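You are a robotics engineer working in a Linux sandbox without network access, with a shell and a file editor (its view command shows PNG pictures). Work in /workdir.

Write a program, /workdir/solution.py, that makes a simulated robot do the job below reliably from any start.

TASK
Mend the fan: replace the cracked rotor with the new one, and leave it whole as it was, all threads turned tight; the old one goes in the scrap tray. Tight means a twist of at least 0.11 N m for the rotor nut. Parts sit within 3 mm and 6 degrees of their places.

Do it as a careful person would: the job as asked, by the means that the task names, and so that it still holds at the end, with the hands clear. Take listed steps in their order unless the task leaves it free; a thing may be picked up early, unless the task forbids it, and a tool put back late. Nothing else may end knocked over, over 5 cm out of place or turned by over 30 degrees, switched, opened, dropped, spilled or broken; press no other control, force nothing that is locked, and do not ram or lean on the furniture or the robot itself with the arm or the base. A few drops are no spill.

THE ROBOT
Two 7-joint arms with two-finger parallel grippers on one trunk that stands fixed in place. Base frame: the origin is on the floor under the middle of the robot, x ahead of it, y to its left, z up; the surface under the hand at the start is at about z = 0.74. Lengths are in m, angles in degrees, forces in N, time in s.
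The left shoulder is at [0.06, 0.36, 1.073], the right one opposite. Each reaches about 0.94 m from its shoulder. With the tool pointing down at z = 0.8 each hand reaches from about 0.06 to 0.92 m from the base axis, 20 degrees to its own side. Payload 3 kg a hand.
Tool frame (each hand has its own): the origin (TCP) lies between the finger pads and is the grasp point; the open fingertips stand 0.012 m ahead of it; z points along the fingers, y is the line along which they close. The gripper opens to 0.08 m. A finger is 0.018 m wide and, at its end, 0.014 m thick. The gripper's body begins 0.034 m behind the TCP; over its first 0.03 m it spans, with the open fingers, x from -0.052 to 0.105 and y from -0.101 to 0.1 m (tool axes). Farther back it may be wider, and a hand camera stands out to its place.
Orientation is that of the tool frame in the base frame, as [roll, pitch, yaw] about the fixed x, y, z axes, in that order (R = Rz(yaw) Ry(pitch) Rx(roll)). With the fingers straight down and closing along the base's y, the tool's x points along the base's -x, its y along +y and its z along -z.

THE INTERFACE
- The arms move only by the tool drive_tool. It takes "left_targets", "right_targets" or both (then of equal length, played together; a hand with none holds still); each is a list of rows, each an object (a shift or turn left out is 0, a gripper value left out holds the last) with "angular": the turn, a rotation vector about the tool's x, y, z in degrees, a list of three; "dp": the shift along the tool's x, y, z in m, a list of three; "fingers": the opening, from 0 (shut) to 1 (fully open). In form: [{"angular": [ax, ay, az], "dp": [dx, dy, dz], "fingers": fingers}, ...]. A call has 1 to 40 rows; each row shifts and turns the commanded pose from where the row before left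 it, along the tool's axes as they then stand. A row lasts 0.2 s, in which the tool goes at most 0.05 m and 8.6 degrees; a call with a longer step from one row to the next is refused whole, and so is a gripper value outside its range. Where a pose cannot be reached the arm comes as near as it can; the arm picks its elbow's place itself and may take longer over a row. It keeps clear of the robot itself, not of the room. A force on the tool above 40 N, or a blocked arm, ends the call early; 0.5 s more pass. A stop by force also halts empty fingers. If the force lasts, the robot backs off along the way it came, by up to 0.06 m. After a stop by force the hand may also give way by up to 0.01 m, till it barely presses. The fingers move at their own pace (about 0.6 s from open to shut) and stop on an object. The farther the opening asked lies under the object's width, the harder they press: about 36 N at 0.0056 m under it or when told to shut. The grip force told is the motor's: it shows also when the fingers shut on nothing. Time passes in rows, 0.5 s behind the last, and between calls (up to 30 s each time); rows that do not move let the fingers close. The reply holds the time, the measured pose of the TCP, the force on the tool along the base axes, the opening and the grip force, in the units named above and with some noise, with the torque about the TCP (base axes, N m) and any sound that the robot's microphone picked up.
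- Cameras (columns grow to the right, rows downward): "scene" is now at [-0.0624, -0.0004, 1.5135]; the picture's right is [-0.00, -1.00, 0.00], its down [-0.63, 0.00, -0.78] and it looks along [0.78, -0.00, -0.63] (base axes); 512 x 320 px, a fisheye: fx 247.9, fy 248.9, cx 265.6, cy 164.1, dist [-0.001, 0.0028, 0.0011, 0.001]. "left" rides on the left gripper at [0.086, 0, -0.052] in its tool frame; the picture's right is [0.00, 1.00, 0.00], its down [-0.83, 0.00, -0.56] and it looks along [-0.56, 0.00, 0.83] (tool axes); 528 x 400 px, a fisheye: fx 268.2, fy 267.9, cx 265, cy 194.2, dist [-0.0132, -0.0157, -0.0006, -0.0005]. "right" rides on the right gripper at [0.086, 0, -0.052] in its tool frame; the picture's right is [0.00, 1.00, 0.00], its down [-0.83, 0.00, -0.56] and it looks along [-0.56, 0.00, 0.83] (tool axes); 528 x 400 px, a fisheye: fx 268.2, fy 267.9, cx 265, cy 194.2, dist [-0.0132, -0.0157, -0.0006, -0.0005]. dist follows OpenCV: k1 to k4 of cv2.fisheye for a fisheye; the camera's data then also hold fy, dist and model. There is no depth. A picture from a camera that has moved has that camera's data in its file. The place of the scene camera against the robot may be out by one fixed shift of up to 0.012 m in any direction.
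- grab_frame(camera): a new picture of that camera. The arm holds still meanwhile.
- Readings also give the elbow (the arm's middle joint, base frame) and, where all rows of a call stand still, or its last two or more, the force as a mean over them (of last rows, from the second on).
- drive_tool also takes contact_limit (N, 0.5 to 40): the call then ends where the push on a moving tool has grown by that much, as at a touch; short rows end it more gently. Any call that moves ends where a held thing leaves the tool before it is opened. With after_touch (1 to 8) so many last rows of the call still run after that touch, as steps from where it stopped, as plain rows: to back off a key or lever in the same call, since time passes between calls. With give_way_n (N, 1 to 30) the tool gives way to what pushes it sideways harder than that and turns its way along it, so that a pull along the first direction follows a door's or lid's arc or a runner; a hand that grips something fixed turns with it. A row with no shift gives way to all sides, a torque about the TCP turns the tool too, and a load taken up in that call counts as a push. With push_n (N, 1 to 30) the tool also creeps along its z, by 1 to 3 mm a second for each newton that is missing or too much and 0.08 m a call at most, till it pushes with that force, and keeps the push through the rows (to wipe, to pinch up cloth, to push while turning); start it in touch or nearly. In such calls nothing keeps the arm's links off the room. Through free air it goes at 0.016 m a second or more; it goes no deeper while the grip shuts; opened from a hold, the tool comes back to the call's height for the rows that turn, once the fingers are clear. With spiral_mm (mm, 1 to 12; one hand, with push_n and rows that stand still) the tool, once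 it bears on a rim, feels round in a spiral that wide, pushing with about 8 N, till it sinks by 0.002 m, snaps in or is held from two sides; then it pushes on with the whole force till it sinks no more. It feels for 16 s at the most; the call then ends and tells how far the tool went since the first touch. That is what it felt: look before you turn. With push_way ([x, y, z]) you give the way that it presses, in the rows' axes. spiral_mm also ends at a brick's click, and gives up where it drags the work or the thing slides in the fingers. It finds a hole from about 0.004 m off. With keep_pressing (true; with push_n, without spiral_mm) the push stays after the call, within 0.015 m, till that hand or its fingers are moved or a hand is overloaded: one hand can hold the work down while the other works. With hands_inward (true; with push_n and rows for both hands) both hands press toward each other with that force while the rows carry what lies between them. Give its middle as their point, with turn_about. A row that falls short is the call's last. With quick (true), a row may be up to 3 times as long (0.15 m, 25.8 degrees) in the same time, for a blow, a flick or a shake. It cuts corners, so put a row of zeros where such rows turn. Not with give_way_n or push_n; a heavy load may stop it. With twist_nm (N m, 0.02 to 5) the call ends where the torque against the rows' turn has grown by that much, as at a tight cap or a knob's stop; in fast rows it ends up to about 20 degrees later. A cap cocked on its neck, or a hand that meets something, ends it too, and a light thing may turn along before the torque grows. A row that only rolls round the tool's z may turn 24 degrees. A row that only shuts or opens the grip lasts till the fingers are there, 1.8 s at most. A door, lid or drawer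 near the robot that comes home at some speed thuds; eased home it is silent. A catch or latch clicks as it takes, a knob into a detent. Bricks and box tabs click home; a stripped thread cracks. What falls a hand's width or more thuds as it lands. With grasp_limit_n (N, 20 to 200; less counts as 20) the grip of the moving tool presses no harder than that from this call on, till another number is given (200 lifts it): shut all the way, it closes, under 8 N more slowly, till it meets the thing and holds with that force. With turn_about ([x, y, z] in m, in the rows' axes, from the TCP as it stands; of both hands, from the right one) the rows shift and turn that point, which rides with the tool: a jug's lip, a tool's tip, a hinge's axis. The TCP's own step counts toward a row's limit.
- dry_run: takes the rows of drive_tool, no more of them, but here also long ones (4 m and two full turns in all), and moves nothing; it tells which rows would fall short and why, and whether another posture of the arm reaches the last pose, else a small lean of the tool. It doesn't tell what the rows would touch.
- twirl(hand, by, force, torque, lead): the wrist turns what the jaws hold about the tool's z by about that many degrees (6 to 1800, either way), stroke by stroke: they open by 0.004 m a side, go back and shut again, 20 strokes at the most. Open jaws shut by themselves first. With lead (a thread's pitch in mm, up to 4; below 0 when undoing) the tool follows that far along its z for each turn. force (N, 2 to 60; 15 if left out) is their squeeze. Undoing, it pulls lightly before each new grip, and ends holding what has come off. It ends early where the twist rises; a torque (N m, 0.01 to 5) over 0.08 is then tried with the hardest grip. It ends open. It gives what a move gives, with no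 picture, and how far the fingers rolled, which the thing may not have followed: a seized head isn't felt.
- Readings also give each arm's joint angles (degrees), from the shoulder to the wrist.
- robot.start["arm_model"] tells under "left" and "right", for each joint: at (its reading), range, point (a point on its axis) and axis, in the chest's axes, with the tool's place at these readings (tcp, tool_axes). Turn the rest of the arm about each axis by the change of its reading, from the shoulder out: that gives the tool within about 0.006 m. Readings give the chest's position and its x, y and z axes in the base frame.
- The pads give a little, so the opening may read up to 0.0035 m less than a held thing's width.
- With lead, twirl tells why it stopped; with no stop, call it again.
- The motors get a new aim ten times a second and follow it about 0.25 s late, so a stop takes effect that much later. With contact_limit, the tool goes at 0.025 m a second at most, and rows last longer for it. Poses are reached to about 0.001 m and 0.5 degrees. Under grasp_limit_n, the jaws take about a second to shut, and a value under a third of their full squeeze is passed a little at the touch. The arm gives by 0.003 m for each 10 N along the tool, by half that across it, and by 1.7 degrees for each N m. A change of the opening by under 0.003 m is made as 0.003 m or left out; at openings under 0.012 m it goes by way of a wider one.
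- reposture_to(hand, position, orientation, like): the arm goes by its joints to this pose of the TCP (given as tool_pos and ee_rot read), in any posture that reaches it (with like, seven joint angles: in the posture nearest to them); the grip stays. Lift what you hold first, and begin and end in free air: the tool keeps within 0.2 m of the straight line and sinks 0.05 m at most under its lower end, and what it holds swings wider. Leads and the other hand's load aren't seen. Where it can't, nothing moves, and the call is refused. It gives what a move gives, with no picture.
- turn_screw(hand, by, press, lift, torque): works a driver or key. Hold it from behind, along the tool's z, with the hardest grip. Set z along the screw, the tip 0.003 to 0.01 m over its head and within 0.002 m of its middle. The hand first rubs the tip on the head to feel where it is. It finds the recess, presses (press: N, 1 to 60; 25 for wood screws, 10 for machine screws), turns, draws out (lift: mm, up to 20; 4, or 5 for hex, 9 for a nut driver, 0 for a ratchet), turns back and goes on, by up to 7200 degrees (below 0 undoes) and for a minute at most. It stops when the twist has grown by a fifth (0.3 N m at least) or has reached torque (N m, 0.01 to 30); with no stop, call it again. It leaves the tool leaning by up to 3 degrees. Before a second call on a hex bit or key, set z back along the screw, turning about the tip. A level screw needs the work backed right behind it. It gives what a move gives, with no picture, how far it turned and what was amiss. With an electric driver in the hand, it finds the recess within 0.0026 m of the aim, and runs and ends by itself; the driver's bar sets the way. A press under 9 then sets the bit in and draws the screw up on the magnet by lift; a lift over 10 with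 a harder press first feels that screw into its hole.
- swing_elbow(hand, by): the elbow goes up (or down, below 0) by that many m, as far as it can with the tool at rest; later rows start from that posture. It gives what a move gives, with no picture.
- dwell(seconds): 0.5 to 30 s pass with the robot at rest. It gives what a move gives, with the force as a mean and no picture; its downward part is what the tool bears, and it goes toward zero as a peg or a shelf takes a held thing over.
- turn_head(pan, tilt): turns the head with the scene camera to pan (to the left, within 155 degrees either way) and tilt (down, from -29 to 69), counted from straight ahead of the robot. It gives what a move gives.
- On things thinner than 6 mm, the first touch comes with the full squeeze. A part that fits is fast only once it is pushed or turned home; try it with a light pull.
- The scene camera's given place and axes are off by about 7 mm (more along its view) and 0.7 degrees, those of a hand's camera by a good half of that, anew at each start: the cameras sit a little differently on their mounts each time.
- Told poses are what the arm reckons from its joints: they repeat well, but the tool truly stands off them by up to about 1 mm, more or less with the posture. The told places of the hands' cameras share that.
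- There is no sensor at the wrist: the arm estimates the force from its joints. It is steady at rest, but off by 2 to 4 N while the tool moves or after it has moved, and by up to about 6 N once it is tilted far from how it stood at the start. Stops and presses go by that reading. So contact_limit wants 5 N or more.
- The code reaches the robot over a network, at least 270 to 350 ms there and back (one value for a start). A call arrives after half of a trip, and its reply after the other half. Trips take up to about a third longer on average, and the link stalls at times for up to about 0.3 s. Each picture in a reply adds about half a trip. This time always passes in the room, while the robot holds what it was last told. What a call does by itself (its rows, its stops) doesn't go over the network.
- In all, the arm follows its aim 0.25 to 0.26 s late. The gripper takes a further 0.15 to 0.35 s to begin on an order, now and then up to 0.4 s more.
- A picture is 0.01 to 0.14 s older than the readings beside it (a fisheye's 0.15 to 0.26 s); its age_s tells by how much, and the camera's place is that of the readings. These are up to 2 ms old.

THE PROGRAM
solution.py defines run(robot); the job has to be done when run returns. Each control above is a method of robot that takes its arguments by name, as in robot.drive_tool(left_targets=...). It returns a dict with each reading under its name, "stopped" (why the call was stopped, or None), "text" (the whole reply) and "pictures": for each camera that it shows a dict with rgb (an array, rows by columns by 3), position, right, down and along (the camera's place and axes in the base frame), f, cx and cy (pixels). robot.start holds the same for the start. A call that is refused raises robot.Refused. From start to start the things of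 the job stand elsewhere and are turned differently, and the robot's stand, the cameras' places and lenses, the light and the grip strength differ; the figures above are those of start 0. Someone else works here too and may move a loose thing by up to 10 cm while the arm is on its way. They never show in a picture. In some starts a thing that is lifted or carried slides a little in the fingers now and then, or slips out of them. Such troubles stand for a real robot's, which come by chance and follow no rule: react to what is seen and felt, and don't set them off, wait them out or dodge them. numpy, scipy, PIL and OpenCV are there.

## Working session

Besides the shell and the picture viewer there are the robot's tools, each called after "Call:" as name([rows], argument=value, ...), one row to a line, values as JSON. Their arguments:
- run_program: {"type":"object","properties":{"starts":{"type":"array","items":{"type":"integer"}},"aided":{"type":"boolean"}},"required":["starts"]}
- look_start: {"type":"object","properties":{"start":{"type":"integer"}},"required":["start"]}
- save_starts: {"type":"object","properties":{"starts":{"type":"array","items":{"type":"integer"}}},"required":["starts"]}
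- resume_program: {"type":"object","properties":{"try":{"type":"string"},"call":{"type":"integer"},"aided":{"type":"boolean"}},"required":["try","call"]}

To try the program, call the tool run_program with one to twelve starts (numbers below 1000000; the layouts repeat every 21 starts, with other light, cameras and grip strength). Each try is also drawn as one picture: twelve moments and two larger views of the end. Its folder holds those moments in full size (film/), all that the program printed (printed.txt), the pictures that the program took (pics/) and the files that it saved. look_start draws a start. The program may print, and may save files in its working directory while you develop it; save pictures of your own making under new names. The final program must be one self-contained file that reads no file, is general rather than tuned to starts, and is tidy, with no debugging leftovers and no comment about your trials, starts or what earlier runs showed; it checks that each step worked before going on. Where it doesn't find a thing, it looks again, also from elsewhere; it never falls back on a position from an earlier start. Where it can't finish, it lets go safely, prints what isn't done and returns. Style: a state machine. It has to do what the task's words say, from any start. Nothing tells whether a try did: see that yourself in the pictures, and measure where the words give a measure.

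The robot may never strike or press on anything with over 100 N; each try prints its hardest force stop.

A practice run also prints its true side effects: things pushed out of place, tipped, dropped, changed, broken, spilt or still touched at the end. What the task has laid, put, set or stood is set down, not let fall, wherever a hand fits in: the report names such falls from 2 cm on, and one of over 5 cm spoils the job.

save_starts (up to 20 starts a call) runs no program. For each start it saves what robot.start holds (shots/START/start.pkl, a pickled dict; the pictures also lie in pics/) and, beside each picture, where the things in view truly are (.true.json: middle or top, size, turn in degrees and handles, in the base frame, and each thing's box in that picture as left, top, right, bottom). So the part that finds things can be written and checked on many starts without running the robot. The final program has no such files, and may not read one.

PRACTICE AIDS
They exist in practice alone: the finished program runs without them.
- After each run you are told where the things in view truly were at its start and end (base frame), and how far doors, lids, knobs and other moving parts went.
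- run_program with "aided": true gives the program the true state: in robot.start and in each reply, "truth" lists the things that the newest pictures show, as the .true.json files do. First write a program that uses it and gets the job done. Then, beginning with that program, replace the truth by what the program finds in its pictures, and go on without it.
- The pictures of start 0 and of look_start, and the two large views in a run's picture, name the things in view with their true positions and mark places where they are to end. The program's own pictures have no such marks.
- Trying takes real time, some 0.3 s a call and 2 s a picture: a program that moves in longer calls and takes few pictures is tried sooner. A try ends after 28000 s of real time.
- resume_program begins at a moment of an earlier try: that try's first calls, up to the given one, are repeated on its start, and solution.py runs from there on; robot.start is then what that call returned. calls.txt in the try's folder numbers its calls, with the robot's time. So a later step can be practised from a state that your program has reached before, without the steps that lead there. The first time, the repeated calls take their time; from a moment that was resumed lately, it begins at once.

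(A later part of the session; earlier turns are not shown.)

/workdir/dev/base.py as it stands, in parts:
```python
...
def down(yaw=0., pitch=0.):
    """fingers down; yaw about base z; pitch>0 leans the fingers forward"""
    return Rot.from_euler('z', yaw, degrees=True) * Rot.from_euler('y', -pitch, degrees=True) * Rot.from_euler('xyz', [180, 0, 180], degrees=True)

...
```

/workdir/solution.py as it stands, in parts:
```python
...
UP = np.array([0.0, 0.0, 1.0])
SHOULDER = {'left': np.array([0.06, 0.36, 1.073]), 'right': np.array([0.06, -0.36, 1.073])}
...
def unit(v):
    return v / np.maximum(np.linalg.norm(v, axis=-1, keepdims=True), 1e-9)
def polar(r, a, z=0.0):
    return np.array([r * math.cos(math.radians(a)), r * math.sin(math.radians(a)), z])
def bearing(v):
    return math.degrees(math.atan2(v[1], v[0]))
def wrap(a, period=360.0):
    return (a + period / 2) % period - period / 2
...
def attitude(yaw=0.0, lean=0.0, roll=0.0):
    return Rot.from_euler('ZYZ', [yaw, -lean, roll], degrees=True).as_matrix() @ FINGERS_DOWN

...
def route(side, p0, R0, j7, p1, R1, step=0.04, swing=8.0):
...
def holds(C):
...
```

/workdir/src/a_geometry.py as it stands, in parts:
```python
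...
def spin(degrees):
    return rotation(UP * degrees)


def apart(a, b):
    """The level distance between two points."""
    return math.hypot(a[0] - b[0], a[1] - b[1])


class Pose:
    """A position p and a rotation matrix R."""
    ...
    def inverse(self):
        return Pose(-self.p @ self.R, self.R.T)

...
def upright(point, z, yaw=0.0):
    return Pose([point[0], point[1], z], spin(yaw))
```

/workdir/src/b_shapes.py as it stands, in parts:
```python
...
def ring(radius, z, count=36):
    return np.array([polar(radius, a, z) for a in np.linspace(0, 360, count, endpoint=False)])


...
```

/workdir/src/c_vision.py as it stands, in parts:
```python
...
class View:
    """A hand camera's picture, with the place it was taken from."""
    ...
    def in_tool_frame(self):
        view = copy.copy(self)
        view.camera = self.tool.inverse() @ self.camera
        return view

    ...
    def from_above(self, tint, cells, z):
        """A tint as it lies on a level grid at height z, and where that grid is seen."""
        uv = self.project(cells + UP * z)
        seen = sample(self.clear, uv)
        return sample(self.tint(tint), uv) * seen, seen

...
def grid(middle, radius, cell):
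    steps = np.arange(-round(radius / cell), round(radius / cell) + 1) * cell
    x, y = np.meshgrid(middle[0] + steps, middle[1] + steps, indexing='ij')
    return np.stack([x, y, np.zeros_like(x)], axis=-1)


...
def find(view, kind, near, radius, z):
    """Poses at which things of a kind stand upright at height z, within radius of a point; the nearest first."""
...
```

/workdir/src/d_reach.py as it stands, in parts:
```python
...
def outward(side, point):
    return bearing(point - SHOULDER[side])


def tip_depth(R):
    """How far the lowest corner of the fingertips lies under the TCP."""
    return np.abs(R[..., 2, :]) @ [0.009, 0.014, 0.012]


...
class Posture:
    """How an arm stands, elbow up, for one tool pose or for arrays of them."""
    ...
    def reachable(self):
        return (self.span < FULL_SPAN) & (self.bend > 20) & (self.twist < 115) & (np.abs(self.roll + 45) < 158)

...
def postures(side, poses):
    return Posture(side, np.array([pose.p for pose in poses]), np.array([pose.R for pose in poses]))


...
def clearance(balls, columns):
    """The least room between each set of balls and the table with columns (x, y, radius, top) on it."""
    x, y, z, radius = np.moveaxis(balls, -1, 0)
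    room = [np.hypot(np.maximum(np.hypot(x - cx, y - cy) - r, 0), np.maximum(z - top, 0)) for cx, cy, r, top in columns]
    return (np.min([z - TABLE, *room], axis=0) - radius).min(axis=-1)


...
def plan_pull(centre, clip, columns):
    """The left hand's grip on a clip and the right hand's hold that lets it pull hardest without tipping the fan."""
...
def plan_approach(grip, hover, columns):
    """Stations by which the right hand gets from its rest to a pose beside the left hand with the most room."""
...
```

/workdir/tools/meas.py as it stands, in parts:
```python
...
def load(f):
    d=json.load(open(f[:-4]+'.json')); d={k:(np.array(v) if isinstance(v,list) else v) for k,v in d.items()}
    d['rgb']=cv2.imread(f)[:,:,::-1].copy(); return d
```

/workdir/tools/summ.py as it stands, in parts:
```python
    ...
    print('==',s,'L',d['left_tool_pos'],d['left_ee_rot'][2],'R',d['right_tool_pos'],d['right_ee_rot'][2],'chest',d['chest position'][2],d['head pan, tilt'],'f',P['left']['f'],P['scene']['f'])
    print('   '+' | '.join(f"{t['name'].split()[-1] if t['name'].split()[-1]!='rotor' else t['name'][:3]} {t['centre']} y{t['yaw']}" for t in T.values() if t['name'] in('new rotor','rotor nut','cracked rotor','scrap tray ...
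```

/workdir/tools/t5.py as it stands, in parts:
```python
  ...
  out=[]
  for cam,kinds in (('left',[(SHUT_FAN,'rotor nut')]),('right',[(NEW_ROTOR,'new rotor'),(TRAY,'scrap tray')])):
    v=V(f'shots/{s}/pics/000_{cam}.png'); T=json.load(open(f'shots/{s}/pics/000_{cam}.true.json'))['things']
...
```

```bash
cd /workdir && cat > src/e_arm.py <<'E'
# ---------------------------------------------------------------- the arms

class Setback(Exception):
    """A step did not work; it may on another try."""


class Arm:
    """One arm: its readings, the pose that it was last sent to, and what it holds."""

    def __init__(self, robot, side):
        self.robot, self.side = robot, side
        self.mount = Pose()
        self.load = self.hold = None
        self.read(robot.start)
        self.aim = self.pose

    def read(self, reply):
        def own(name):
            return reply[f'{self.side}_{name}']
        self.pose = Pose(own('tool_pos'), Rotation.from_euler('xyz', own('ee_rot'), degrees=True).as_matrix())
        self.force, self.torque = np.array(own('force')), own('moment')[2]
        self.opening, self.roll = own('opening'), own('joint angles')[6]
        self.stopped, self.text = reply.get('stopped') or '', reply.get('text') or ''
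        return reply

    def play(self, rows, **limits):
        """Drive the rows; True if all of them ran."""
        for first in range(0, len(rows), 40):
            self.read(self.robot.drive_tool(**{f'{self.side}_targets': rows[first:first + 40]}, **limits))
            if self.stopped or 'out of reach' in self.text:
                return False
        return True

    def rows(self, targets, step):
        poses = [self.aim] + route(self.side, self.aim, targets, step, roll=self.roll)
        changes = [before.inverse() @ after for before, after in zip(poses, poses[1:])]
        return [{'dp': change.p.tolist(), 'angular': Rotation.from_matrix(change.R).as_rotvec(degrees=True).tolist()}
                for change in changes]

    def grips(self, kind):
        return abs(self.opening - kind.width) < 0.0035

    def mind_load(self):
        if self.load:
            self.load.pose = self.pose @ self.hold
            if self.opening < self.load.kind.width - 0.004:
                lost, self.load, self.aim = self.load, None, self.pose
                raise Setback(f'the {lost.name} slipped out of the fingers')

    def halted(self):
        reason = self.stopped or 'out of reach'
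        self.read(self.robot.dwell(seconds=0.8))
        self.aim = self.pose
        self.mind_load()
        raise Setback(f'the {self.side} arm stopped: {reason}')

    def move(self, *targets, width=None, step=0.04, still=0):
        rows = self.rows(targets, step)
        if width is not None:
            rows[len(rows) // 2]['fingers'] = width / 0.08
        if not self.play(rows + [{}] * still):
            self.halted()
        self.aim = targets[-1]
        self.mind_load()

    def within_reach(self, pose):
        posture = Posture(self.side, pose.p, pose.R)
        return pose + unit((SHOULDER[self.side] - pose.p) * [1, 1, 0]) * 1.1 * max(0, posture.span - 0.7)

    def travel(self, target, width=None, still=2):
        """Go to a pose by way of a height that clears everything on the table."""
        near = apart(self.aim.p, target.p) < 0.015 and np.trace(self.aim.R.T @ target.R) > 2.95
        overhead = [self.within_reach(pose.at(max(pose.p[2], CRUISE))) for pose in (self.aim, target)]
        self.move(*([] if near else overhead), target, width=width, still=still)

    def settle(self, target):
        """Go to a nearby pose and take out what error the readings show there."""
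        for _ in range(3):
            self.move(target, step=0.008, still=1)
            miss = target.inverse() @ self.pose
            if np.linalg.norm(miss.p) < 0.0005 and max(miss.tilt, abs(miss.yaw)) < 0.3:
                return
            self.aim = self.pose

    def feel(self, target, limit=6, step=0.002):
        """Move straight toward a pose till something is touched; True if something was."""
        if self.play(self.rows([target], step), contact_limit=limit):
            self.aim = target
        elif 'as much as was asked' in self.stopped:
            way = unit(target.p - self.aim.p)
            self.aim = self.aim + way * (way @ (self.pose.p - self.aim.p))
        else:
            self.halted()
        self.mind_load()
        return bool(self.stopped)

    def sink(self, z, beyond=0.0, step=0.002):
        """Go down to height z, or up to `beyond` lower, yielding to side pushes; gives how far above z it ends."""
        for _ in range(5):
            before = self.pose.p[2]
            if not self.feel(self.aim.at(z - beyond), step=step):
                break
            if self.pose.p[2] < z + 0.002 or self.pose.p[2] > before - 0.0007:
                break
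            self.move(self.aim + 1.5 * (self.pose.p - self.aim.p) * [1, 1, 0])
        return self.pose.p[2] - z

    def jaws(self, width):
        self.play([{'fingers': width / 0.08}])

    def take(self, part):
        self.load, self.hold = part, self.pose.inverse() @ part.pose
        self.hold.p[1] = 0

    def release(self, margin=0.012, rise=0.03):
        self.mind_load()
        self.load = None
        self.jaws(min(0.08, self.opening + margin))
        self.move(self.aim + UP * rise, step=0.015)

    def twirl(self, by, force, **options):
        self.load = None
        reply = self.read(self.robot.twirl(hand=self.side, by=by, force=force,
                                           lead=math.copysign(THREAD_PITCH_MM, by), **options))
        self.aim = self.pose
        return reply

    def view(self, reply):
        return View(reply['pictures'][self.side], self.pose, self.opening, self.mount)

    def look(self):
        return self.view(self.read(self.robot.grab_frame(camera=self.side)))

    def look_at(self, point, z=CRUISE + 0.02, turn=0, width=0.08):
        yaw = outward(self.side, point) + turn
        self.travel(self.within_reach(Pose(point - polar(0.025, yaw), attitude(yaw)).at(z)), width)
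        return self.look()

    def calibrate(self, thing, z):
        """Find how the camera sits on the hand, by looking at one thing from all round."""
        turns = np.array([75, -10, -95, -180]) * SIGN[self.side]
        views = [self.look_at(thing.pose.p, z + rise, turn) for turn, rise in zip(turns, (0, 0.05, -0.01, 0.02))]
        pose, match, mount = fit(views, thing.kind.shape, thing.pose, STANDING, Pose(),
                                 reaches=(16, 12, 9, 6, 4, 2.5, 1.5, 1.5))
        if match < 0.6:
            raise Setback(f'the views of the {thing.name} do not agree')
        thing.pose, self.mount = pose, mount
        return views


E
cat > src/f_job.py <<'E'
# ---------------------------------------------------------------- handling things

@dataclass(eq=False)
class Thing:
    name: str
    kind: Kind
    seat: Pose = None   # where it belongs, in the fan's frame
    pose: Pose = None   # where it was last seen or held

    def columns(self):
        return [(*self.pose((x, y, 0))[:2], radius, self.pose.p[2] + top) for x, y, radius, top in self.kind.bulk]

    def seen_at(self, pose):
        """Take a new pose, turned to the look-alike that is nearest to the old one."""
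        if self.pose and self.kind.period:
            change = pose.yaw - self.pose.yaw
            pose = Pose(pose.p, pose.R @ spin(wrap(change, self.kind.period) - change))
        self.pose = pose


ALL_ROUND = range(0, 360, 15)
LEANS = (0, *(sign * lean for lean in range(6, 50, 6) for sign in (1, -1)))
LOOKOUTS = {'left': [(0.62, 0.3), (0.62, 0.0), (0.78, 0.35), (0.62, 0.6), (0.45, 0.3)],
            'right': [(0.62, -0.2), (0.62, 0.08), (0.78, -0.15), (0.62, -0.5), (0.45, -0.2)]}


class Bench:
    """The things on the table, and the ways to find, pick up, set down and fit them."""

    CELL = 0.005

    def __init__(self, robot):
        self.left, self.right = Arm(robot, 'left'), Arm(robot, 'right')
        self.fan, self.tray = Thing('fan', SHUT_FAN), Thing('scrap tray', TRAY)
        self.clips = [Thing('clip', CLIP, Pose(stud + UP * CLIP_SEAT)) for stud in STUDS]
        self.guard = Thing('guard', GUARD, Pose(UP * GUARD_SEAT))
        self.nut = Thing('nut', NUT, Pose(UP * NUT_SEAT))
        self.old = Thing('cracked rotor', OLD_ROTOR, Pose(UP * ROTOR_SEAT))
        self.new = Thing('new rotor', NEW_ROTOR, Pose(UP * ROTOR_SEAT))
        self.things = [self.fan, self.tray, self.guard, self.nut, self.old, self.new, *self.clips]
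        self.cells = grid((0.7, 0.1), 0.65, self.CELL)
        self.bare = np.zeros(self.cells.shape[:2], bool)

    def use(self, arm):
        """Clear the other arm out of the way."""
        other = self.right if arm is self.left else self.left
        if other.aim is not REST[other.side]:
            other.travel(REST[other.side], still=0)
        return arm

    def place_of(self, part):
        return self.fan.pose @ part.seat

    def on_table(self, thing):
        return thing.pose is not None and thing.pose.p[2] < TABLE + 0.01

    def others(self, part):
        return [thing for thing in self.things if thing is not part and self.on_table(thing)]

    def note_bare_table(self, view):
        self.bare |= cv2.blur(view.from_above('wood', self.cells, TABLE)[0], (3, 3)) > 0.6

    def spot(self, view, thing, radius, heights=(TABLE,)):
        """Look for a thing in a view, within radius of where it was; True if it is there."""
        near = (thing.pose or view.tool).p
        twins = [other.pose.p for other in self.others(thing) if other.kind is thing.kind]
        for z in heights:
            for pose in find(view, thing.kind, near, radius, z):
                if all(apart(pose.p, twin) > 0.012 for twin in twins):
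                    thing.seen_at(pose)
                    return True
        return False

    def locate(self, arm, thing):
        """Look for a thing where it was, and then from other places over the table."""
        self.use(arm)
        if thing.pose:
            view = arm.look_at(thing.pose.p)
            if self.spot(view, thing, 0.02, [TABLE if self.on_table(thing) else self.place_of(thing).p[2]]):
                return view
            if self.spot(view, thing, 0.2):
                return view
        for x, y in LOOKOUTS[arm.side]:
            view = arm.look_at(np.array([x, y, 0]), CRUISE + 0.08)
            if self.spot(view, thing, 0.45):
                return view
        raise Setback(f'the {thing.name} is not to be seen')

    def follow_fan(self, view):
        pose, match, _ = fit([view], self.fan.kind.shape, self.fan.pose, STANDING)
        if match > 0.5:
            self.fan.pose = pose
        return match > 0.5

    def costs(self, arm, poses, part):
        """How awkward each tool pose is for handling a part; infinite if out of reach or obstructed."""
        stand = postures(arm.side, poses)
        balls = stand.balls()[:, :-2]
        room = clearance(balls, [column for thing in self.others(part) for column in thing.columns()])
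        overhang = (balls[..., 0] + balls[..., 3]).max(axis=1) - stand.p[:, 0]
        lean = np.degrees(np.arccos(np.clip(-stand.R[:, 2, 2], -1, 1)))
        cost = lean + 0.02 * np.abs(stand.roll) + 30 * overhang - 400 * np.minimum(room, 0.025)
        return np.where(stand.reachable() & (room > 0.006), cost, np.inf)

    def easiest(self, arm, poses, part):
        costs = self.costs(arm, poses, part)
        return poses[costs.argmin()] if np.isfinite(costs.min()) else None

    def grip_on(self, arm, part, point, leans=(0,), yaws=ALL_ROUND):
        """The easiest grip on a part that stands at a point, or None."""
        turns = [attitude(yaw, lean) for lean in leans for yaw in yaws]
        return self.easiest(arm, [Pose(point + UP * (part.kind.grip - 0.012 + tip_depth(R)), R) for R in turns], part)

    def least_lean(self, arm, part, point, yaws=ALL_ROUND):
        grip = self.grip_on(arm, part, point, LEANS, yaws)
        if grip is None:
            raise Setback(f'the place for the {part.name} is out of reach')
        return -math.degrees(math.asin(grip.R[2, 0]))

    def pick(self, arm, part, leans=(0,), turns=ALL_ROUND):
        """Pick a part up, with the hand at one of the given turns from it."""
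        if arm.load is part:
            return
        self.locate(arm, part)
        grip = self.grip_on(arm, part, part.pose.p, leans, [part.pose.yaw + turn for turn in turns])
        if grip is None:
            raise Setback(f'the {part.name} is out of reach')
        expected = part.pose.p
        arm.travel(grip + UP * 0.04, width=part.kind.width + 0.022)
        if not self.spot(arm.look(), part, 0.015, [expected[2]]):
            raise Setback(f'the {part.name} is no longer where it was')
        grip = grip + (part.pose.p - expected)
        arm.aim = arm.pose
        arm.move(grip + UP * 0.02, step=0.01)
        if arm.sink(grip.p[2], step=0.004) > 0.003:
            arm.move(grip + UP * 0.04)
            raise Setback(f'the fingers did not get round the {part.name}')
        arm.settle(grip)
        self.grasp(arm, part)
        arm.move(arm.aim + UP * (0.02 if self.on_table(part) else 0.045), step=0.005)

    def grasp(self, arm, part):
        arm.jaws(0)
        if not arm.grips(part.kind):
            arm.jaws(part.kind.width + 0.012)
            arm.move(arm.aim + UP * 0.04, step=0.01)
            raise Setback(f'the fingers missed the {part.name}')
        arm.take(part)

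    def check_hold(self, arm, view):
        """See how the load sits in the fingers."""
        view, shape = view.in_tool_frame(), arm.load.kind.shape
        hold, match, _ = fit([view], shape, arm.hold, HELD)
        if match > 0.4:
            arm.hold = hold
        arm.mind_load()

    def carrying(self, arm, point, z, yaws=ALL_ROUND):
        """The easiest tool pose that stands the load upright at a point, or None."""
        return self.easiest(arm, [upright(point, z, yaw) @ arm.hold.inverse() for yaw in yaws], arm.load)

    def free_spots(self, part, near):
        """Places on the bare table with room for a part, the nearest to a point first."""
        bare = cv2.morphologyEx(self.bare.astype(np.uint8), cv2.MORPH_CLOSE, np.ones((7, 7), np.uint8))
        room = cv2.distanceTransform(bare, cv2.DIST_L2, 5)[::4, ::4] * self.CELL
        spots = self.cells[::4, ::4][room > max(part.kind.radius + 0.012, 0.06)] + UP * TABLE
        for thing in self.others(part):
            least = max(part.kind.radius + thing.kind.radius + 0.015, 0.075)
            spots = spots[np.linalg.norm((spots - thing.pose.p)[:, :2], axis=1) > least]
        return spots[np.linalg.norm((spots - near)[:, :2], axis=1).argsort()]

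    def park(self, arm, near, takers):
        """Set the load down on the table near a point, where the given arms can take it up again."""
        part = arm.load
        for spot in self.free_spots(part, near):
            tool = self.carrying(arm, spot, TABLE)
            if tool and all(self.grip_on(taker, part, spot) for taker in takers):
                arm.travel(tool + UP * 0.03)
                self.check_hold(arm, arm.look())
                self.set_down(arm, upright(spot, TABLE, part.pose.yaw))
                return True
        return False

    def put_aside(self, arm):
        """Park the load to the left of the fan."""
        offset = (0.02, 0.28, 0) if arm.load.kind.radius < 0.05 else (-0.05, 0.46, 0)
        if not self.park(arm, self.fan.pose.p + offset, [arm]):
            raise Setback(f'there is no room for the {arm.load.name}')

    def set_down(self, arm, place):
        part, tool = arm.load, place @ arm.hold.inverse()
        arm.move(tool + UP * 0.008, step=0.015)
        if arm.sink(tool.p[2], beyond=0.008, step=0.0015) > 0.005:
            arm.move(tool + UP * 0.04, step=0.01)
            raise Setback(f'the {part.name} met something on its way down')
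        arm.release()
        part.pose = upright(part.pose.p, place.p[2], part.pose.yaw)

    def ferry(self, part, giver, taker, leans=(0,)):
        """Have one arm move a part to where the other can take it, unless it lies there already."""
        if giver.load is part or not (taker.load or self.grip_on(taker, part, part.pose.p, leans)):
            self.pick(giver, part, LEANS)
            if not self.park(giver, self.fan.pose.p + (-0.15, -0.25, 0), [taker]):
                raise Setback(f'there is no room to pass the {part.name} on')

    def thread_on(self, part, top, yaws, short=0.0):
        """Lower the held part over the shaft or studs that end at `top`, to `short` above its seat."""
        arm = self.left
        rise = top - part.seat.p[2]
        place = self.place_of(part)
        tool = self.carrying(arm, place.p, place.p[2], yaws)
        if tool is None:
            raise Setback(f'the place for the {part.name} is out of reach')
        turn = (tool @ arm.hold).yaw - place.yaw
        arm.travel(tool + UP * (rise + 0.025))
        for shift in [np.zeros(3), *ring(0.001, 0, 4)]:
            self.check_hold(arm, arm.look())
            tool = (self.place_of(part) + shift) @ Pose(R=spin(turn)) @ arm.hold.inverse()
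            arm.settle(tool + UP * (rise + 0.003))
            if arm.sink(tool.p[2] + short, beyond=0.005) < 0.003:
                return
            arm.move(tool + UP * (rise + 0.025), step=0.005, still=2)
        raise Setback(f'the {part.name} did not go down to its seat')


# ---------------------------------------------------------------- the job

class State(Enum):
    """The steps of the job, in their order."""
    SURVEY = 'find the fan, the new rotor and the scrap tray'
    UNCLIP = 'pull the clips off'
    OPEN = 'lift the guard off'
    UNSCREW = 'take the nut off'
    FETCH = 'bring the new rotor within reach'
    REMOVE = 'take the cracked rotor off'
    MOUNT = 'put the new rotor on'
    SCREW = 'turn the nut on tight'
    CLOSE = 'put the guard back'
    CLIP = 'press the clips home'
    SCRAP = 'lay the cracked rotor in the scrap tray'
    DONE = 'done'


class Job(Bench):
    """A state machine: each state has a method of its name, which gives the next state or raises Setback."""

    TRIES = 6

    def survey(self):
        for arm, things in ((self.right, (self.tray, self.new)), (self.left, (self.fan,))):
            view = arm.look()
            self.note_bare_table(view)
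            for thing in things:
                if not self.spot(view, thing, 0.5):
                    self.note_bare_table(self.locate(arm, thing))
        self.locate(self.left, self.fan)
        for view in self.left.calibrate(self.fan, CRUISE + 0.01):
            self.note_bare_table(view)
        for part in (self.guard, self.nut, self.old, *self.clips):
            part.pose = self.place_of(part)
        return State.UNCLIP

    def unclip(self):
        for clip in self.clips:
            if not self.on_table(clip):
                if self.left.load is not clip:
                    self.pull_off(clip)
                self.put_aside(self.left)
        return State.OPEN

    def pull_off(self, clip):
        """Pull a clip off its stud while the right hand holds the fan down."""
        left, right = self.left, self.right
        self.locate(left, self.fan)
        clip.pose = self.place_of(clip)
        grip, hold = plan_pull(self.fan.pose.p, clip.pose.p, self.fan.columns())
        far, near, hover = plan_approach(grip, hold + UP * 0.01, self.fan.columns())
        left.travel(grip + UP * 0.022, width=CLIP.width + 0.011, still=1)
        left.aim = left.pose
        left.move(grip + UP * 0.02)
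        left.sink(grip.p[2], step=0.004)
        left.settle(grip)
        self.grasp(left, clip)
        right.move(far, near, width=0)
        right.move(hover, step=0.015, still=1)
        self.bear_down(hold, 28)
        popped = False
        for rise in (0.012, 0.004, 0.004):
            left.move(left.aim + UP * rise, step=0.001)
            popped = 'pop' in left.text
            if popped:
                break
        left.move(grip + UP * (0.018 if popped else 0), step=0.003)
        right.move(hover, step=0.005)
        right.move(near, far, REST['right'])
        if not popped:
            left.release(margin=0.011)
            raise Setback('a clip did not come off')

    def bear_down(self, hold, force):
        """Press on the guard with the right hand, straight down."""
        arm = self.right
        idle = arm.force
        if not arm.feel(hold + UP * -0.012, limit=7):
            raise Setback('the right hand did not meet the guard')
        for _ in range(5):
            push = arm.force - idle
            if push[2] > force - 2:
                break
            arm.move(arm.aim + [push[0] * 0.0002, push[1] * 0.0002, max(-0.008, (push[2] - force) * 0.0005)], step=0.0015)

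    def open(self):
        self.pick(self.left, self.guard, turns=(-60, 60, 180))
        self.put_aside(self.left)
        self.fan.kind = OPEN_FAN
        return State.UNSCREW

    def centre_on_nut(self):
        """Bring the open fingers round the nut on the shaft; gives how far it stands above its seat."""
        arm, nut = self.left, self.nut
        if apart(arm.aim.p, self.fan.pose.p) > 0.01:
            self.locate(arm, self.fan)
            arm.travel(Pose(self.place_of(nut).p + UP * 0.05, attitude(outward('left', self.fan.pose.p))), width=0.046)
        view = arm.look()
        self.follow_fan(view)
        place = self.place_of(nut)
        fits = [fit([view], NUT.shape, place + UP * rise, np.array([0.0003, 0.0003, 0.004, 0, 0, 0])) for rise in (0, 0.004, 0.008)]
        nut.pose, match, _ = max(fits, key=lambda result: result[1])
        if match < 0.3:
            raise Setback('the nut is not on the shaft')
        arm.settle(Pose(nut.pose.p + UP * NUT.grip, attitude(bearing(-arm.pose.R[:, 0]))))
        return nut.pose.p[2] - place.p[2]

    def unscrew(self):
        arm = self.left
        for by, force in [(-20, 50)] + [(-1100, 20)] * 5:
            if arm.load is self.nut:
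                break
            self.centre_on_nut()
            arm.twirl(by, force)
            if 'come off' in arm.stopped and arm.grips(NUT):
                self.nut.pose = Pose(arm.pose.p - UP * NUT.grip)
                arm.take(self.nut)
                arm.move(arm.aim + UP * 0.02, step=0.004)
        if arm.load is not self.nut:
            raise Setback('the nut did not come off')
        self.put_aside(arm)
        return State.FETCH

    def fetch(self):
        giver = self.left if self.left.load else self.right
        if not giver.load:
            grips = {arm: self.grip_on(arm, self.new, self.new.pose.p, LEANS) for arm in (self.left, self.right)}
            giver = min(grips, key=lambda arm: grips[arm].R[2, 2] if grips[arm] else 1)
        self.ferry(self.new, giver, self.left)
        return State.MOUNT if self.on_table(self.old) else State.REMOVE

    def remove(self):
        arm = self.left
        if arm.load is not self.old:
            self.pick(arm, self.old)
            self.new.seat = Pose(self.new.seat.p, spin(self.old.pose.yaw - self.fan.pose.yaw))
        if not self.park(arm, self.fan.pose.p + (-0.15, -0.25, 0), [self.right]):
            self.put_aside(arm)
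        return State.MOUNT

    def mount(self):
        arm = self.left
        if arm.load is not self.new:
            self.locate(arm, self.fan)
            self.locate(arm, self.new)
            if not self.grip_on(arm, self.new, self.new.pose.p):
                return State.FETCH
            self.pick(arm, self.new)
        self.thread_on(self.new, SHAFT_TOP, [self.place_of(self.new).yaw + turn for turn in (0, 120, 240)])
        arm.release()
        self.follow_fan(self.locate(arm, self.new))
        return State.MOUNT if self.on_table(self.new) else State.SCREW

    def screw(self):
        arm = self.left
        if self.on_table(self.nut) or arm.load:
            self.pick(arm, self.nut)
            self.thread_on(self.nut, SHAFT_TOP, ALL_ROUND, short=0.0065)
            arm.twirl(720, 15)
        for _ in range(8):
            self.centre_on_nut()
            arm.twirl(1000, 15, torque=0.16)
            if 'twist' in arm.stopped and self.centre_on_nut() < 0.0015 and self.tighten():
                arm.move(arm.aim + UP * 0.03, step=0.015)
                return State.CLOSE
        raise Setback('the nut did not come tight')

    def tighten(self):
        """Turn the seated nut a little further with a hard grip; True if it holds against that."""
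        arm = self.left
        arm.jaws(0)
        firm = 0
        for _ in range(12):
            arm.move(arm.aim @ Pose(R=spin(1.2)), still=2)
            firm += arm.torque > 0.3
            if firm == 2:
                break
        arm.jaws(0.046)
        return firm == 2

    def close(self):
        arm = self.left
        if arm.load is not self.guard:
            self.locate(arm, self.fan)
            self.pick(arm, self.guard, turns=(-60, 60))
        self.thread_on(self.guard, STUD_TOP, [self.fan.pose.yaw])
        arm.release()
        self.fan.kind = SHUT_FAN
        return State.CLIP

    def clip(self):
        arm = self.left
        for clip in self.clips:
            if self.on_table(clip) or arm.load is clip:
                if not arm.load:
                    self.locate(arm, self.fan)
                place = self.place_of(clip).p
                yaws = [bearing(place - self.fan.pose.p) + turn for turn in (0, -12, 12, 180, 168, 192)]
                self.pick(arm, clip, [self.least_lean(arm, clip, place, yaws)])
                turn = clip.pose.yaw - bearing(-arm.pose.R[:, 0])
                self.thread_on(clip, STUD_TOP, [yaw + turn for yaw in yaws], short=0.005)
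                self.press_home(clip)
        self.locate(arm, self.fan)
        return State.SCRAP

    def press_home(self, clip):
        arm = self.left
        idle = arm.force[2]
        for _ in range(10):
            arm.move(arm.aim + UP * -0.002, step=0.001)
            if 'click' in arm.text or arm.force[2] - idle > 24:
                break
        clicked = 'click' in arm.text
        arm.move(arm.aim.at(arm.pose.p[2]), step=0.003)
        arm.release(margin=0.011)
        if not clicked:
            print('no click')

    def scrap(self):
        arm = self.right
        if arm.load is not self.old:
            lean = self.least_lean(arm, self.old, self.tray.pose.p + (0.01, 0, 0))
            self.ferry(self.old, self.left, arm, [lean])
            self.locate(arm, self.old)
            arm.calibrate(self.old, CRUISE)
            self.locate(arm, self.tray)
            self.pick(arm, self.old, [self.least_lean(arm, self.old, self.tray.pose.p + (0.005, 0, 0))])
        tool = self.carrying(arm, self.tray.pose.p, TABLE + 0.004)
        arm.travel(tool + UP * 0.05)
        self.check_hold(arm, arm.look())
        self.set_down(arm, upright(self.tray.pose.p, TABLE + 0.004, self.old.pose.yaw))
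        arm.look_at(self.tray.pose.p)
        return State.DONE

    def withdraw(self):
        """Set down whatever is held, and take both hands away."""
        for arm in (self.right, self.left):
            try:
                if arm.load:
                    self.park(arm, arm.pose.p, [])
                if arm.aim is not REST[arm.side]:
                    arm.travel(REST[arm.side], still=0)
            except Setback as setback:
                print(f'While withdrawing: {setback}.')

    def run(self, state=State.SURVEY):
        tries = dict.fromkeys(State, 0)
        while state is not State.DONE and tries[state] < self.TRIES:
            tries[state] += 1
            try:
                state = getattr(self, state.name.lower())()
            except Setback as setback:
                print(f'While trying to {state.value}: {setback}.')
        self.withdraw()
        steps = list(State)
        undone = [step.value for step in steps[steps.index(state):-1]]
        print('Not done: ' + '; '.join(undone) + '.' if undone else 'The fan is mended and the cracked rotor is in the tray.')


def run(robot):
    Job(robot).run()
E
cat > dev/hooks.py <<'E'


# ======== dev hooks
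import pickle, base64, traceback, zlib
np.set_printoptions(suppress=True, precision=4, linewidth=250)
LOG = []
CALLS = [0]
def log(*a): LOG.append(' '.join(str(x) for x in a))
class Spy:
    def __init__(s, r): s.r = r; s.start = r.start; s.Refused = r.Refused; s.clock = 0
    def __getattr__(s, n):
        def f(**kw):
            rep = getattr(s.r, n)(**kw); CALLS[0] += 1
            side = kw.get('hand') or kw.get('camera') or ('left' if 'left_targets' in kw else 'right')
            if side == 'scene': side = 'left'
            st = [fr.name for fr in traceback.extract_stack()[:-1] if fr.name not in ('play', 'run', 'w', '<listcomp>', '<module>')][-3:]
            extra = [l for l in rep['text'].split('\n') if l and not l.startswith(('left_', 'right_', 'chest', 'head', 'clock', 'left joints', 'right joints', 'stops so far'))]
            if side + '_tool_pos' not in rep: log(CALLS[0], n, rep['text'][:300]); return rep
            s.clock = rep['clock']
            log(CALLS[0], rep['clock'], side[0].upper(), '.'.join(st), *[str(rep[side + k]).replace(' ', '') for k in ('_tool_pos', '_ee_rot', '_force')], 'Mz', rep[side + '_moment'][2], 'o', rep[side + '_opening'], 'g', rep[side + '_grasp_force'],
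                ' | '.join('TOUCH' if 'as much as was asked' in e else e[:200] for e in extra if n != 'grab_frame' or 'heard' in e))
            if n == 'grab_frame' and rep.get('truth'):
                log('      T', '; '.join('%s %s %s %s' % (t['name'][-9:], str(t['centre']).replace(' ', ''), t['yaw'], t['tilt']) for t in rep['truth'] if 'centre' in t and 'leaf' not in t['name']))
            return rep
        return f
def sh(p): return '%s yaw %.1f tilt %.1f' % (p.p, p.yaw, p.tilt)
def hook(cls, name, after=None, before=None):
    g = getattr(cls, name)
    def w(s, *a, **k):
        b = before(s, *a, **k) if before else None
        r = g(s, *a, **k)
        if after: after(s, r, b, *a, **k)
        return r
    setattr(cls, name, w)
_fit = fit
LAST = [0]
def fit(*a, **k):
    r = _fit(*a, **k); LAST[0] = max(LAST[0], r[1]); return r
def q():
    v = LAST[0]; LAST[0] = 0; return 'q %.2f' % v
hook(Bench, 'spot', lambda s, r, b, v, t, *a, **k: log('      spot', t.name, r, sh(t.pose) if t.pose else '', q()))
hook(Bench, 'follow_fan', lambda s, r, b, *a, **k: log('      fan', r, sh(s.fan.pose), q()))
hook(Bench, 'check_hold', lambda s, r, b, arm, *a: log('      hold', arm.load.name, (arm.hold.p * 1000).round(1), 'd', ((arm.hold.p - b.p) * 1000).round(1), Rotation.from_matrix(arm.hold.R @ b.R.T).as_rotvec(degrees=True).round(1), sh(arm.load.pose), q()), lambda s, arm, *a: arm.hold)
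hook(Arm, 'calibrate', lambda s, r, b, t, z: log('      mount', s.side, (s.mount.p * 1000).round(2).tolist(), Rotation.from_matrix(s.mount.R).as_rotvec(degrees=True).round(2).tolist(), sh(t.pose), q()))
hook(Job, 'centre_on_nut', lambda s, r, b, *a, **k: log('      nut', r, sh(s.nut.pose), q()))
KINDS = {k: v for k, v in globals().items() if isinstance(v, Kind)}
def enc(o, s):
    if isinstance(o, Pose): return ('P', o.p, o.R, [k for k in REST if REST[k] is o])
    if isinstance(o, Kind): return ('K', [k for k in KINDS if KINDS[k] is o][0])
    if isinstance(o, Thing): return ('T', s.things.index(o))
    return ('V', o)
def dec(e, s):
    return (REST[e[3][0]] if e[3] else Pose(e[1], e[2])) if e[0] == 'P' else KINDS[e[1]] if e[0] == 'K' else s.things[e[1]] if e[0] == 'T' else e[1]
def snap(s, name):
    d = [{k: enc(v, s) for k, v in vars(o).items() if k not in ('robot', 'text', 'seat') or (k == 'seat' and o is s.new)} for o in s.things + [s.left, s.right]]
    open('snap_%03d_%s.txt' % (CALLS[0], name), 'w').write(base64.b64encode(zlib.compress(pickle.dumps((CALLS[0], name, d, s.bare)))).decode())
    log('==== STATE', name); open('log.txt', 'w').write('\n'.join(LOG) + '\n')
    if name == STOP: raise KeyboardInterrupt
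for st in list(State)[:-1]:
    hook(Job, st.name.lower(), before=lambda s, n=st.name: snap(s, n))
_print = print
def print(*a): _print('[%d]' % CALLS[0], *a); log('>>>>', *a)
def run(robot):
    spy = Spy(robot)
    try:
        job = Job(spy); state = State.SURVEY
        if SNAP:
            CALLS[0], name, d, job.bare = pickle.loads(zlib.decompress(base64.b64decode(SNAP))); state = State[name]
            for o, e in zip(job.things + [job.left, job.right], d):
                for k, v in e.items(): setattr(o, k, dec(v, job))
        job.run(state)
    except KeyboardInterrupt: pass
    except Exception: print(traceback.format_exc()[-900:])
    open('log.txt', 'w').write('\n'.join(LOG) + '\n')
E
cat > tools/build.sh <<'E'
#!/bin/bash
# build.sh [dev [STOP [snapfile]]]
cd /workdir; cat src/[a-f]_*.py > solution.py
if [ "$1" = dev ]; then
  echo "STOP = '$2'" >> solution.py; echo "SNAP = '$( [ -n "$3" ] && cat $3 )'" >> solution.py; cat dev/hooks.py >> solution.py
  [ -n "$EXTRA" ] && cat $EXTRA >> solution.py
fi
python3 -c "import solution" && wc -l solution.py
E
chmod +x tools/build.sh; tools/build.sh dev; head -5 runs/013_start0/calls.txt | cut -c1-200
```

```text
1272 solution.py
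1 2.5 s drive_tool
2 5.4 s drive_tool
3 5.8 s grab_frame
4 8.0 s drive_tool
5 8.5 s grab_frame
```

Call:
run_program(starts=[0], aided=true)

```text
start 0: the program ran to its end; ended at 1 s after 1 calls; force stops 0; side effects: none; picture: runs/014_start0/film.png
truly, at the start (base frame, m): new rotor middle [0.751, -0.03, 0.754], turned 89.0 degrees; front fan guard middle [0.699, 0.15, 0.901], turned -90.0 degrees; rotor nut middle [0.71, 0.15, 0.891], turned -90.0 degrees; guard clip middle [0.611, 0.15, 0.89], turned -90.0 degrees; guard clip middle [0.76, 0.064, 0.89], turned -90.0 degrees; guard clip middle [0.76, 0.236, 0.89], turned -90.0 degrees; cracked rotor middle [0.71, 0.143, 0.866], turned -90.0 degrees; scrap tray top [0.805, -0.25, 0.744], turned -90.0 degrees; scrap tray middle [0.805, -0.25, 0.752], turned -90.0 degrees; little desk fan middle [0.699, 0.15, 0.816], turned -90.0 degrees
truly, at the end (base frame, m): new rotor middle [0.751, -0.03, 0.754], turned 89.0 degrees; front fan guard middle [0.699, 0.15, 0.901], turned -90.0 degrees; rotor nut middle [0.71, 0.15, 0.891], turned -90.0 degrees; guard clip middle [0.611, 0.15, 0.89], turned -90.0 degrees; guard clip middle [0.76, 0.064, 0.89], turned -90.0 degrees; guard clip middle [0.76, 0.236, 0.89], turned -90.0 degrees; cracked rotor middle [0.71, 0.143, 0.866], turned -90.0 degrees; scrap tray top [0.805, -0.25, 0.744], turned -90.0 degrees; scrap tray middle [0.805, -0.25, 0.752], turned -90.0 degrees; little desk fan middle [0.699, 0.15, 0.816], turned -90.0 degrees
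[1] Traceback (most recent call last):
  File "solution.py", line 1269, in run
    job.run(state)
    ~~~~~~~^^^^^^^
  File "solution.py", line 1186, in run
    state = getattr(self, state.name.lower())()
  File "solution.py", line 1229, in w
    r = g(s, *a, **k)
  File "solution.py", line 960, in survey
    view = arm.look()
  File "solution.py", line 691, in look
    return self.view(self.read(self.robot.grab_frame(camera=self.side)))
                     ~~~~~~~~~^^^^^^^^^^^^^^^^^^^^^^^^^^^^^^^^^^^^^^^^^
  File "solution.py", line 579, in read
    self.pose = Pose(own('tool_pos'), Rotation.from_euler('xyz', own('ee_rot'), degrees=True).as_matrix())
                     ~~~^^^^^^^^^^^^
  File "solution.py", line 578, in own
    return reply[f'{self.side}_{name}']
           ~~~~~^^^^^^^^^^^^^^^^^^^^^^^
KeyError: 'right_tool_pos'
```

```bash
cd /workdir && python3 - <<'E'
s=open('src/e_arm.py').read()
s=s.replace('''    def view(self, reply):
        return View(reply['pictures'][self.side], self.pose, self.opening, self.mount)

    def look(self):
        return self.view(self.read(self.robot.grab_frame(camera=self.side)))
''','''    def look(self):
        return View(self.robot.grab_frame(camera=self.side)['pictures'][self.side], self.pose, self.opening, self.mount)
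''')
open('src/e_arm.py','w').write(s)
s=open('dev/hooks.py').read()
s=s.replace('''            if side + '_tool_pos' not in rep: log(CALLS[0], n, rep['text'][:300]); return rep
            s.clock = rep['clock']
            log(''','''            if side + '_tool_pos' not in rep: log(CALLS[0], n, side, '' if n == 'grab_frame' else rep['text'][:300])
            else: log(''')
open('dev/hooks.py','w').write(s)
E
tools/build.sh dev
```

```text
1268 solution.py
```

Call:
run_program(starts=[0], aided=true)

```text
start 0: the program ran to its end; ended at 1207 s after 452 calls; force stops 0; side effects: none; picture: runs/015_start0/film.png
truly, at the start (base frame, m): new rotor middle [0.751, -0.03, 0.754], turned 89.0 degrees; front fan guard middle [0.699, 0.15, 0.901], turned -90.0 degrees; rotor nut middle [0.71, 0.15, 0.891], turned -90.0 degrees; guard clip middle [0.611, 0.15, 0.89], turned -90.0 degrees; guard clip middle [0.76, 0.064, 0.89], turned -90.0 degrees; guard clip middle [0.76, 0.236, 0.89], turned -90.0 degrees; cracked rotor middle [0.71, 0.143, 0.866], turned -90.0 degrees; scrap tray top [0.805, -0.25, 0.744], turned -90.0 degrees; scrap tray middle [0.805, -0.25, 0.752], turned -90.0 degrees; little desk fan middle [0.699, 0.15, 0.816], turned -90.0 degrees
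truly, at the end (base frame, m): new rotor middle [0.7, 0.153, 0.866], turned 151.0 degrees; front fan guard middle [0.695, 0.15, 0.901], turned -90.0 degrees; rotor nut middle [0.706, 0.15, 0.891], turned -75.0 degrees; guard clip middle [0.607, 0.149, 0.89], turned -117.0 degrees; guard clip middle [0.756, 0.065, 0.89], turned -80.0 degrees; cracked rotor middle [0.804, -0.259, 0.758], turned -88.0 degrees; scrap tray top [0.805, -0.25, 0.744], turned -90.0 degrees; little desk fan middle [0.696, 0.15, 0.816], turned -90.0 degrees
[136] While trying to bring the new rotor within reach: the new rotor is no longer where it was.
[305] no click
[352] no click
[400] no click
[452] The fan is mended and the cracked rotor is in the tray.
```

```bash
cd /workdir; grep -v '^      T' runs/015_start0/log.txt | sed -n '1,68p' | cut -c1-190
```

```text
==== STATE SURVEY
1 grab_frame right 
      spot scrap tray True [ 0.805  -0.2513  0.74  ] yaw -0.2 tilt 0.0 q 0.97
      spot new rotor True [ 0.7508 -0.0374  0.74  ] yaw 89.2 tilt 0.0 q 1.00
2 grab_frame left 
      spot fan True [0.7052 0.1515 0.74  ] yaw -0.4 tilt 0.0 q 0.80
3 4.2 R use.travel.move [0.4999,-0.4206,1.0403] [180.0,0.0,180.0] [-0.1,0.1,-1.7] Mz 0.09 o 0.0799 g 0.0 
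4 7.4 L look_at.travel.move [0.6812,0.1589,1.0002] [179.8,0.0,162.3] [0.6,0.7,-0.3] Mz 0.0 o 0.0799 g 0.0 
5 grab_frame left 
      spot fan True [0.7074 0.1521 0.74  ] yaw -0.1 tilt 0.0 q 0.83
6 11.8 L look_at.travel.move [0.6941,0.1312,0.9904] [180.0,0.2,-123.0] [-0.9,-1.4,-1.0] Mz -0.01 o 0.0799 g 0.0 
7 grab_frame left 
8 16.3 L look_at.travel.move [0.6851,0.163,1.0398] [179.9,0.0,152.1] [-0.2,-0.7,0.7] Mz -0.06 o 0.0799 g 0.1 
9 grab_frame left 
10 20.8 L look_at.travel.move [0.7173,0.1753,0.9792] [-179.9,-0.1,67.4] [-1.6,0.4,-1.2] Mz 0.02 o 0.0799 g 0.0 
11 grab_frame left 
12 25.3 L look_at.travel.move [0.731,0.1442,1.0084] [179.9,-0.1,-17.8] [-1.0,0.1,-1.7] Mz -0.17 o 0.0799 g 0.0 
13 grab_frame left 
      mount left [-0.43, 1.91, 0.78] [-0.11, -0.09, -0.04] [0.7094 0.1508 0.74  ] yaw -0.2 tilt 0.0 q 0.84
==== STATE UNCLIP
14 32.4 L look_at.travel.move [0.686,0.1587,0.9998] [179.8,0.1,161.8] [-0.4,-0.1,-1.0] Mz -0.17 o 0.0799 g 0.1 
15 grab_frame left 
      spot fan True [0.7094 0.1508 0.74  ] yaw -0.2 tilt 0.0 q 0.83
16 38.7 L pull_off.travel.move [0.6103,0.1514,0.9181] [-179.8,12.1,163.6] [-1.2,0.4,-1.3] Mz -0.05 o 0.0263 g 0.1 
17 39.7 L unclip.pull_off.move [0.6115,0.1507,0.9167] [179.7,11.9,163.5] [0.9,0.8,-0.2] Mz 0.05 o 0.0263 g 0.0 
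18 41.6 L pull_off.sink.feel [0.6113,0.1503,0.8964] [179.7,11.9,164.0] [1.0,1.1,-0.1] Mz -0.03 o 0.0263 g 0.0 
19 42.9 L pull_off.settle.move [0.6114,0.1504,0.8967] [179.7,11.9,164.0] [1.0,1.1,-0.2] Mz -0.02 o 0.0263 g 0.1 
20 44.3 L pull_off.settle.move [0.6105,0.1519,0.8969] [-179.8,12.0,163.6] [0.1,-0.6,-1.0] Mz 0.03 o 0.0263 g 0.1 
21 45.6 L pull_off.settle.move [0.6104,0.1507,0.8969] [179.9,11.9,163.9] [0.5,-0.7,-1.2] Mz -0.02 o 0.0263 g 0.1 
22 47.1 L pull_off.grasp.jaws [0.6103,0.1506,0.897] [179.8,12.0,163.8] [0.2,-0.9,-0.9] Mz -0.03 o 0.0148 g 35.8 
23 52.6 R unclip.pull_off.move [0.6702,0.0478,0.9526] [-108.1,48.3,-5.3] [-4.0,-1.4,2.4] Mz -0.52 o 0.0 g 25.6 
24 54.5 R unclip.pull_off.move [0.6609,0.0973,0.9373] [-108.2,48.4,-5.5] [-2.0,-2.2,3.0] Mz -0.26 o 0.0 g 25.6 
25 57.1 R pull_off.bear_down.feel [0.6616,0.0973,0.9257] [-108.1,48.4,-5.5] [-2.9,-1.3,6.5] Mz -0.22 o 0.0 g 25.4 TOUCH
26 59.2 R pull_off.bear_down.move [0.6615,0.0974,0.924] [-107.6,48.3,-5.1] [-2.4,-2.5,17.6] Mz -0.17 o 0.0 g 25.3 
27 61.2 R pull_off.bear_down.move [0.6616,0.0974,0.9235] [-107.1,48.2,-4.6] [-5.5,-5.3,30.2] Mz -0.1 o 0.0 g 25.7 
28 64.7 L unclip.pull_off.move [0.6094,0.1501,0.9092] [179.9,12.0,163.9] [-0.2,-0.2,-0.7] Mz -0.1 o 0.0148 g 35.9 heard: pop
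29 66.0 L unclip.pull_off.move [0.6096,0.1508,0.9152] [179.9,12.0,163.9] [-0.3,-1.7,-1.4] Mz 0.05 o 0.0148 g 36.2 
30 68.1 R unclip.pull_off.move [0.6613,0.0974,0.9356] [-108.3,48.4,-5.6] [-1.8,-1.5,1.0] Mz -0.44 o 0.0 g 25.5 
31 74.0 R unclip.pull_off.move [0.4995,-0.4207,1.0383] [180.0,0.1,179.8] [-1.5,0.3,-1.8] Mz 0.03 o 0.0 g 25.7 
32 78.4 L park.travel.move [0.7297,0.4305,0.7864] [179.7,12.1,148.9] [-0.5,-1.1,-1.2] Mz 0.01 o 0.0148 g 35.6 
33 grab_frame left 
      hold clip [ 3.8  0.1 15.8] d [0.6 0.1 0.1] [ 0.  -0.7 -0.1] [0.7294 0.4309 0.7702] yaw -14.9 tilt 0.8 q 1.00
34 80.3 L park.set_down.move [0.7309,0.4299,0.765] [179.5,11.4,148.9] [0.1,0.1,-0.7] Mz 0.05 o 0.0148 g 36.1 
35 83.1 L set_down.sink.feel [0.7308,0.4302,0.7562] [179.5,11.4,148.8] [-1.5,-0.5,0.9] Mz -0.06 o 0.0148 g 36.2 TOUCH
36 84.4 L set_down.release.jaws [0.7308,0.4301,0.7562] [179.5,11.4,148.8] [-0.9,-0.5,-0.5] Mz -0.06 o 0.027 g 0.1 
37 85.7 L set_down.release.move [0.7299,0.4302,0.7852] [179.6,11.3,148.9] [-0.4,0.1,-0.9] Mz -0.1 o 0.027 g 0.0 
38 89.7 L look_at.travel.move [0.6853,0.158,0.9995] [180.0,-0.1,162.1] [-0.8,-0.1,-0.4] Mz 0.02 o 0.0799 g 0.0 
39 grab_frame left 
      spot fan True [0.709  0.1506 0.74  ] yaw -0.3 tilt 0.0 q 0.86
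40 98.5 L pull_off.travel.move [0.7583,0.2358,0.9187] [-179.9,17.8,59.7] [1.3,0.6,-3.0] Mz 0.06 o 0.0256 g 0.1 
41 99.6 L unclip.pull_off.move [0.7591,0.2359,0.9169] [179.9,18.2,59.6] [-0.3,-1.5,-2.2] Mz -0.04 o 0.0256 g 0.0 
42 101.6 L pull_off.sink.feel [0.7591,0.236,0.897] [179.9,18.2,59.6] [-0.2,0.4,0.9] Mz -0.04 o 0.0256 g 0.1 
43 102.9 L pull_off.settle.move [0.7592,0.2361,0.8973] [179.9,18.2,59.6] [-0.2,0.6,0.6] Mz -0.02 o 0.0256 g 0.0 
44 104.4 L pull_off.grasp.jaws [0.7593,0.2362,0.8973] [180.0,18.2,59.7] [0.6,0.6,0.9] Mz 0.02 o 0.0151 g 36.2 
45 108.7 R unclip.pull_off.move [0.7556,0.1093,0.9522] [169.1,27.9,-128.5] [-0.9,-1.2,-0.7] Mz -0.01 o 0.0 g 25.2 
46 110.7 R unclip.pull_off.move [0.747,0.1591,0.9364] [169.0,27.9,-128.4] [-3.2,-1.9,-0.4] Mz -0.16 o 0.0 g 25.6 
47 113.4 R pull_off.bear_down.feel [0.7474,0.1592,0.9271] [169.1,28.0,-128.4] [-2.7,-1.1,1.3] Mz -0.02 o 0.0 g 25.7 TOUCH
48 115.7 R pull_off.bear_down.move [0.7474,0.1593,0.9262] [169.3,28.3,-128.4] [-3.1,-1.4,11.3] Mz -0.18 o 0.0 g 25.5 
49 117.9 R pull_off.bear_down.move [0.7474,0.1593,0.926] [169.4,28.5,-128.4] [-8.9,-6.0,21.6] Mz -0.17 o 0.0 g 25.7 
50 119.4 R pull_off.bear_down.move [0.7474,0.1593,0.9259] [169.5,28.8,-128.3] [-6.8,-3.4,24.6] Mz -0.16 o 0.0 g 25.6 
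51 120.8 R pull_off.bear_down.move [0.7473,0.1592,0.9259] [169.6,29.1,-128.3] [-2.5,0.6,25.9] Mz -0.18 o 0.0 g 25.3 
52 124.1 L unclip.pull_off.move [0.7586,0.2366,0.9103] [179.8,18.2,59.6] [-0.4,0.0,-1.2] Mz -0.04 o 0.0151 g 36.0 heard: pop
53 125.5 L unclip.pull_off.move [0.7591,0.2363,0.9164] [179.8,18.2,59.6] [0.8,-0.2,-1.2] Mz -0.03 o 0.0151 g 35.5 
54 127.8 R unclip.pull_off.move [0.7461,0.1587,0.9367] [169.0,27.9,-128.4] [-1.7,-1.3,-0.8] Mz -0.24 o 0.0 g 25.9 
55 133.4 R unclip.pull_off.move [0.4991,-0.4197,1.0382] [179.9,0.2,-179.9] [-1.1,-2.3,-0.5] Mz 0.15 o 0.0 g 26.0 
56 137.8 L park.travel.move [0.6501,0.4308,0.7864] [-179.8,18.3,120.0] [-0.1,0.9,-1.0] Mz 0.06 o 0.0151 g 36.6 
57 grab_frame left 
      hold clip [ 5.6 -0.1 16.5] d [ 0.9 -0.1  0.9] [-0.1 -0.3  0.5] [0.6499 0.4308 0.769 ] yaw 59.6 tilt 0.5 q 0.59
```

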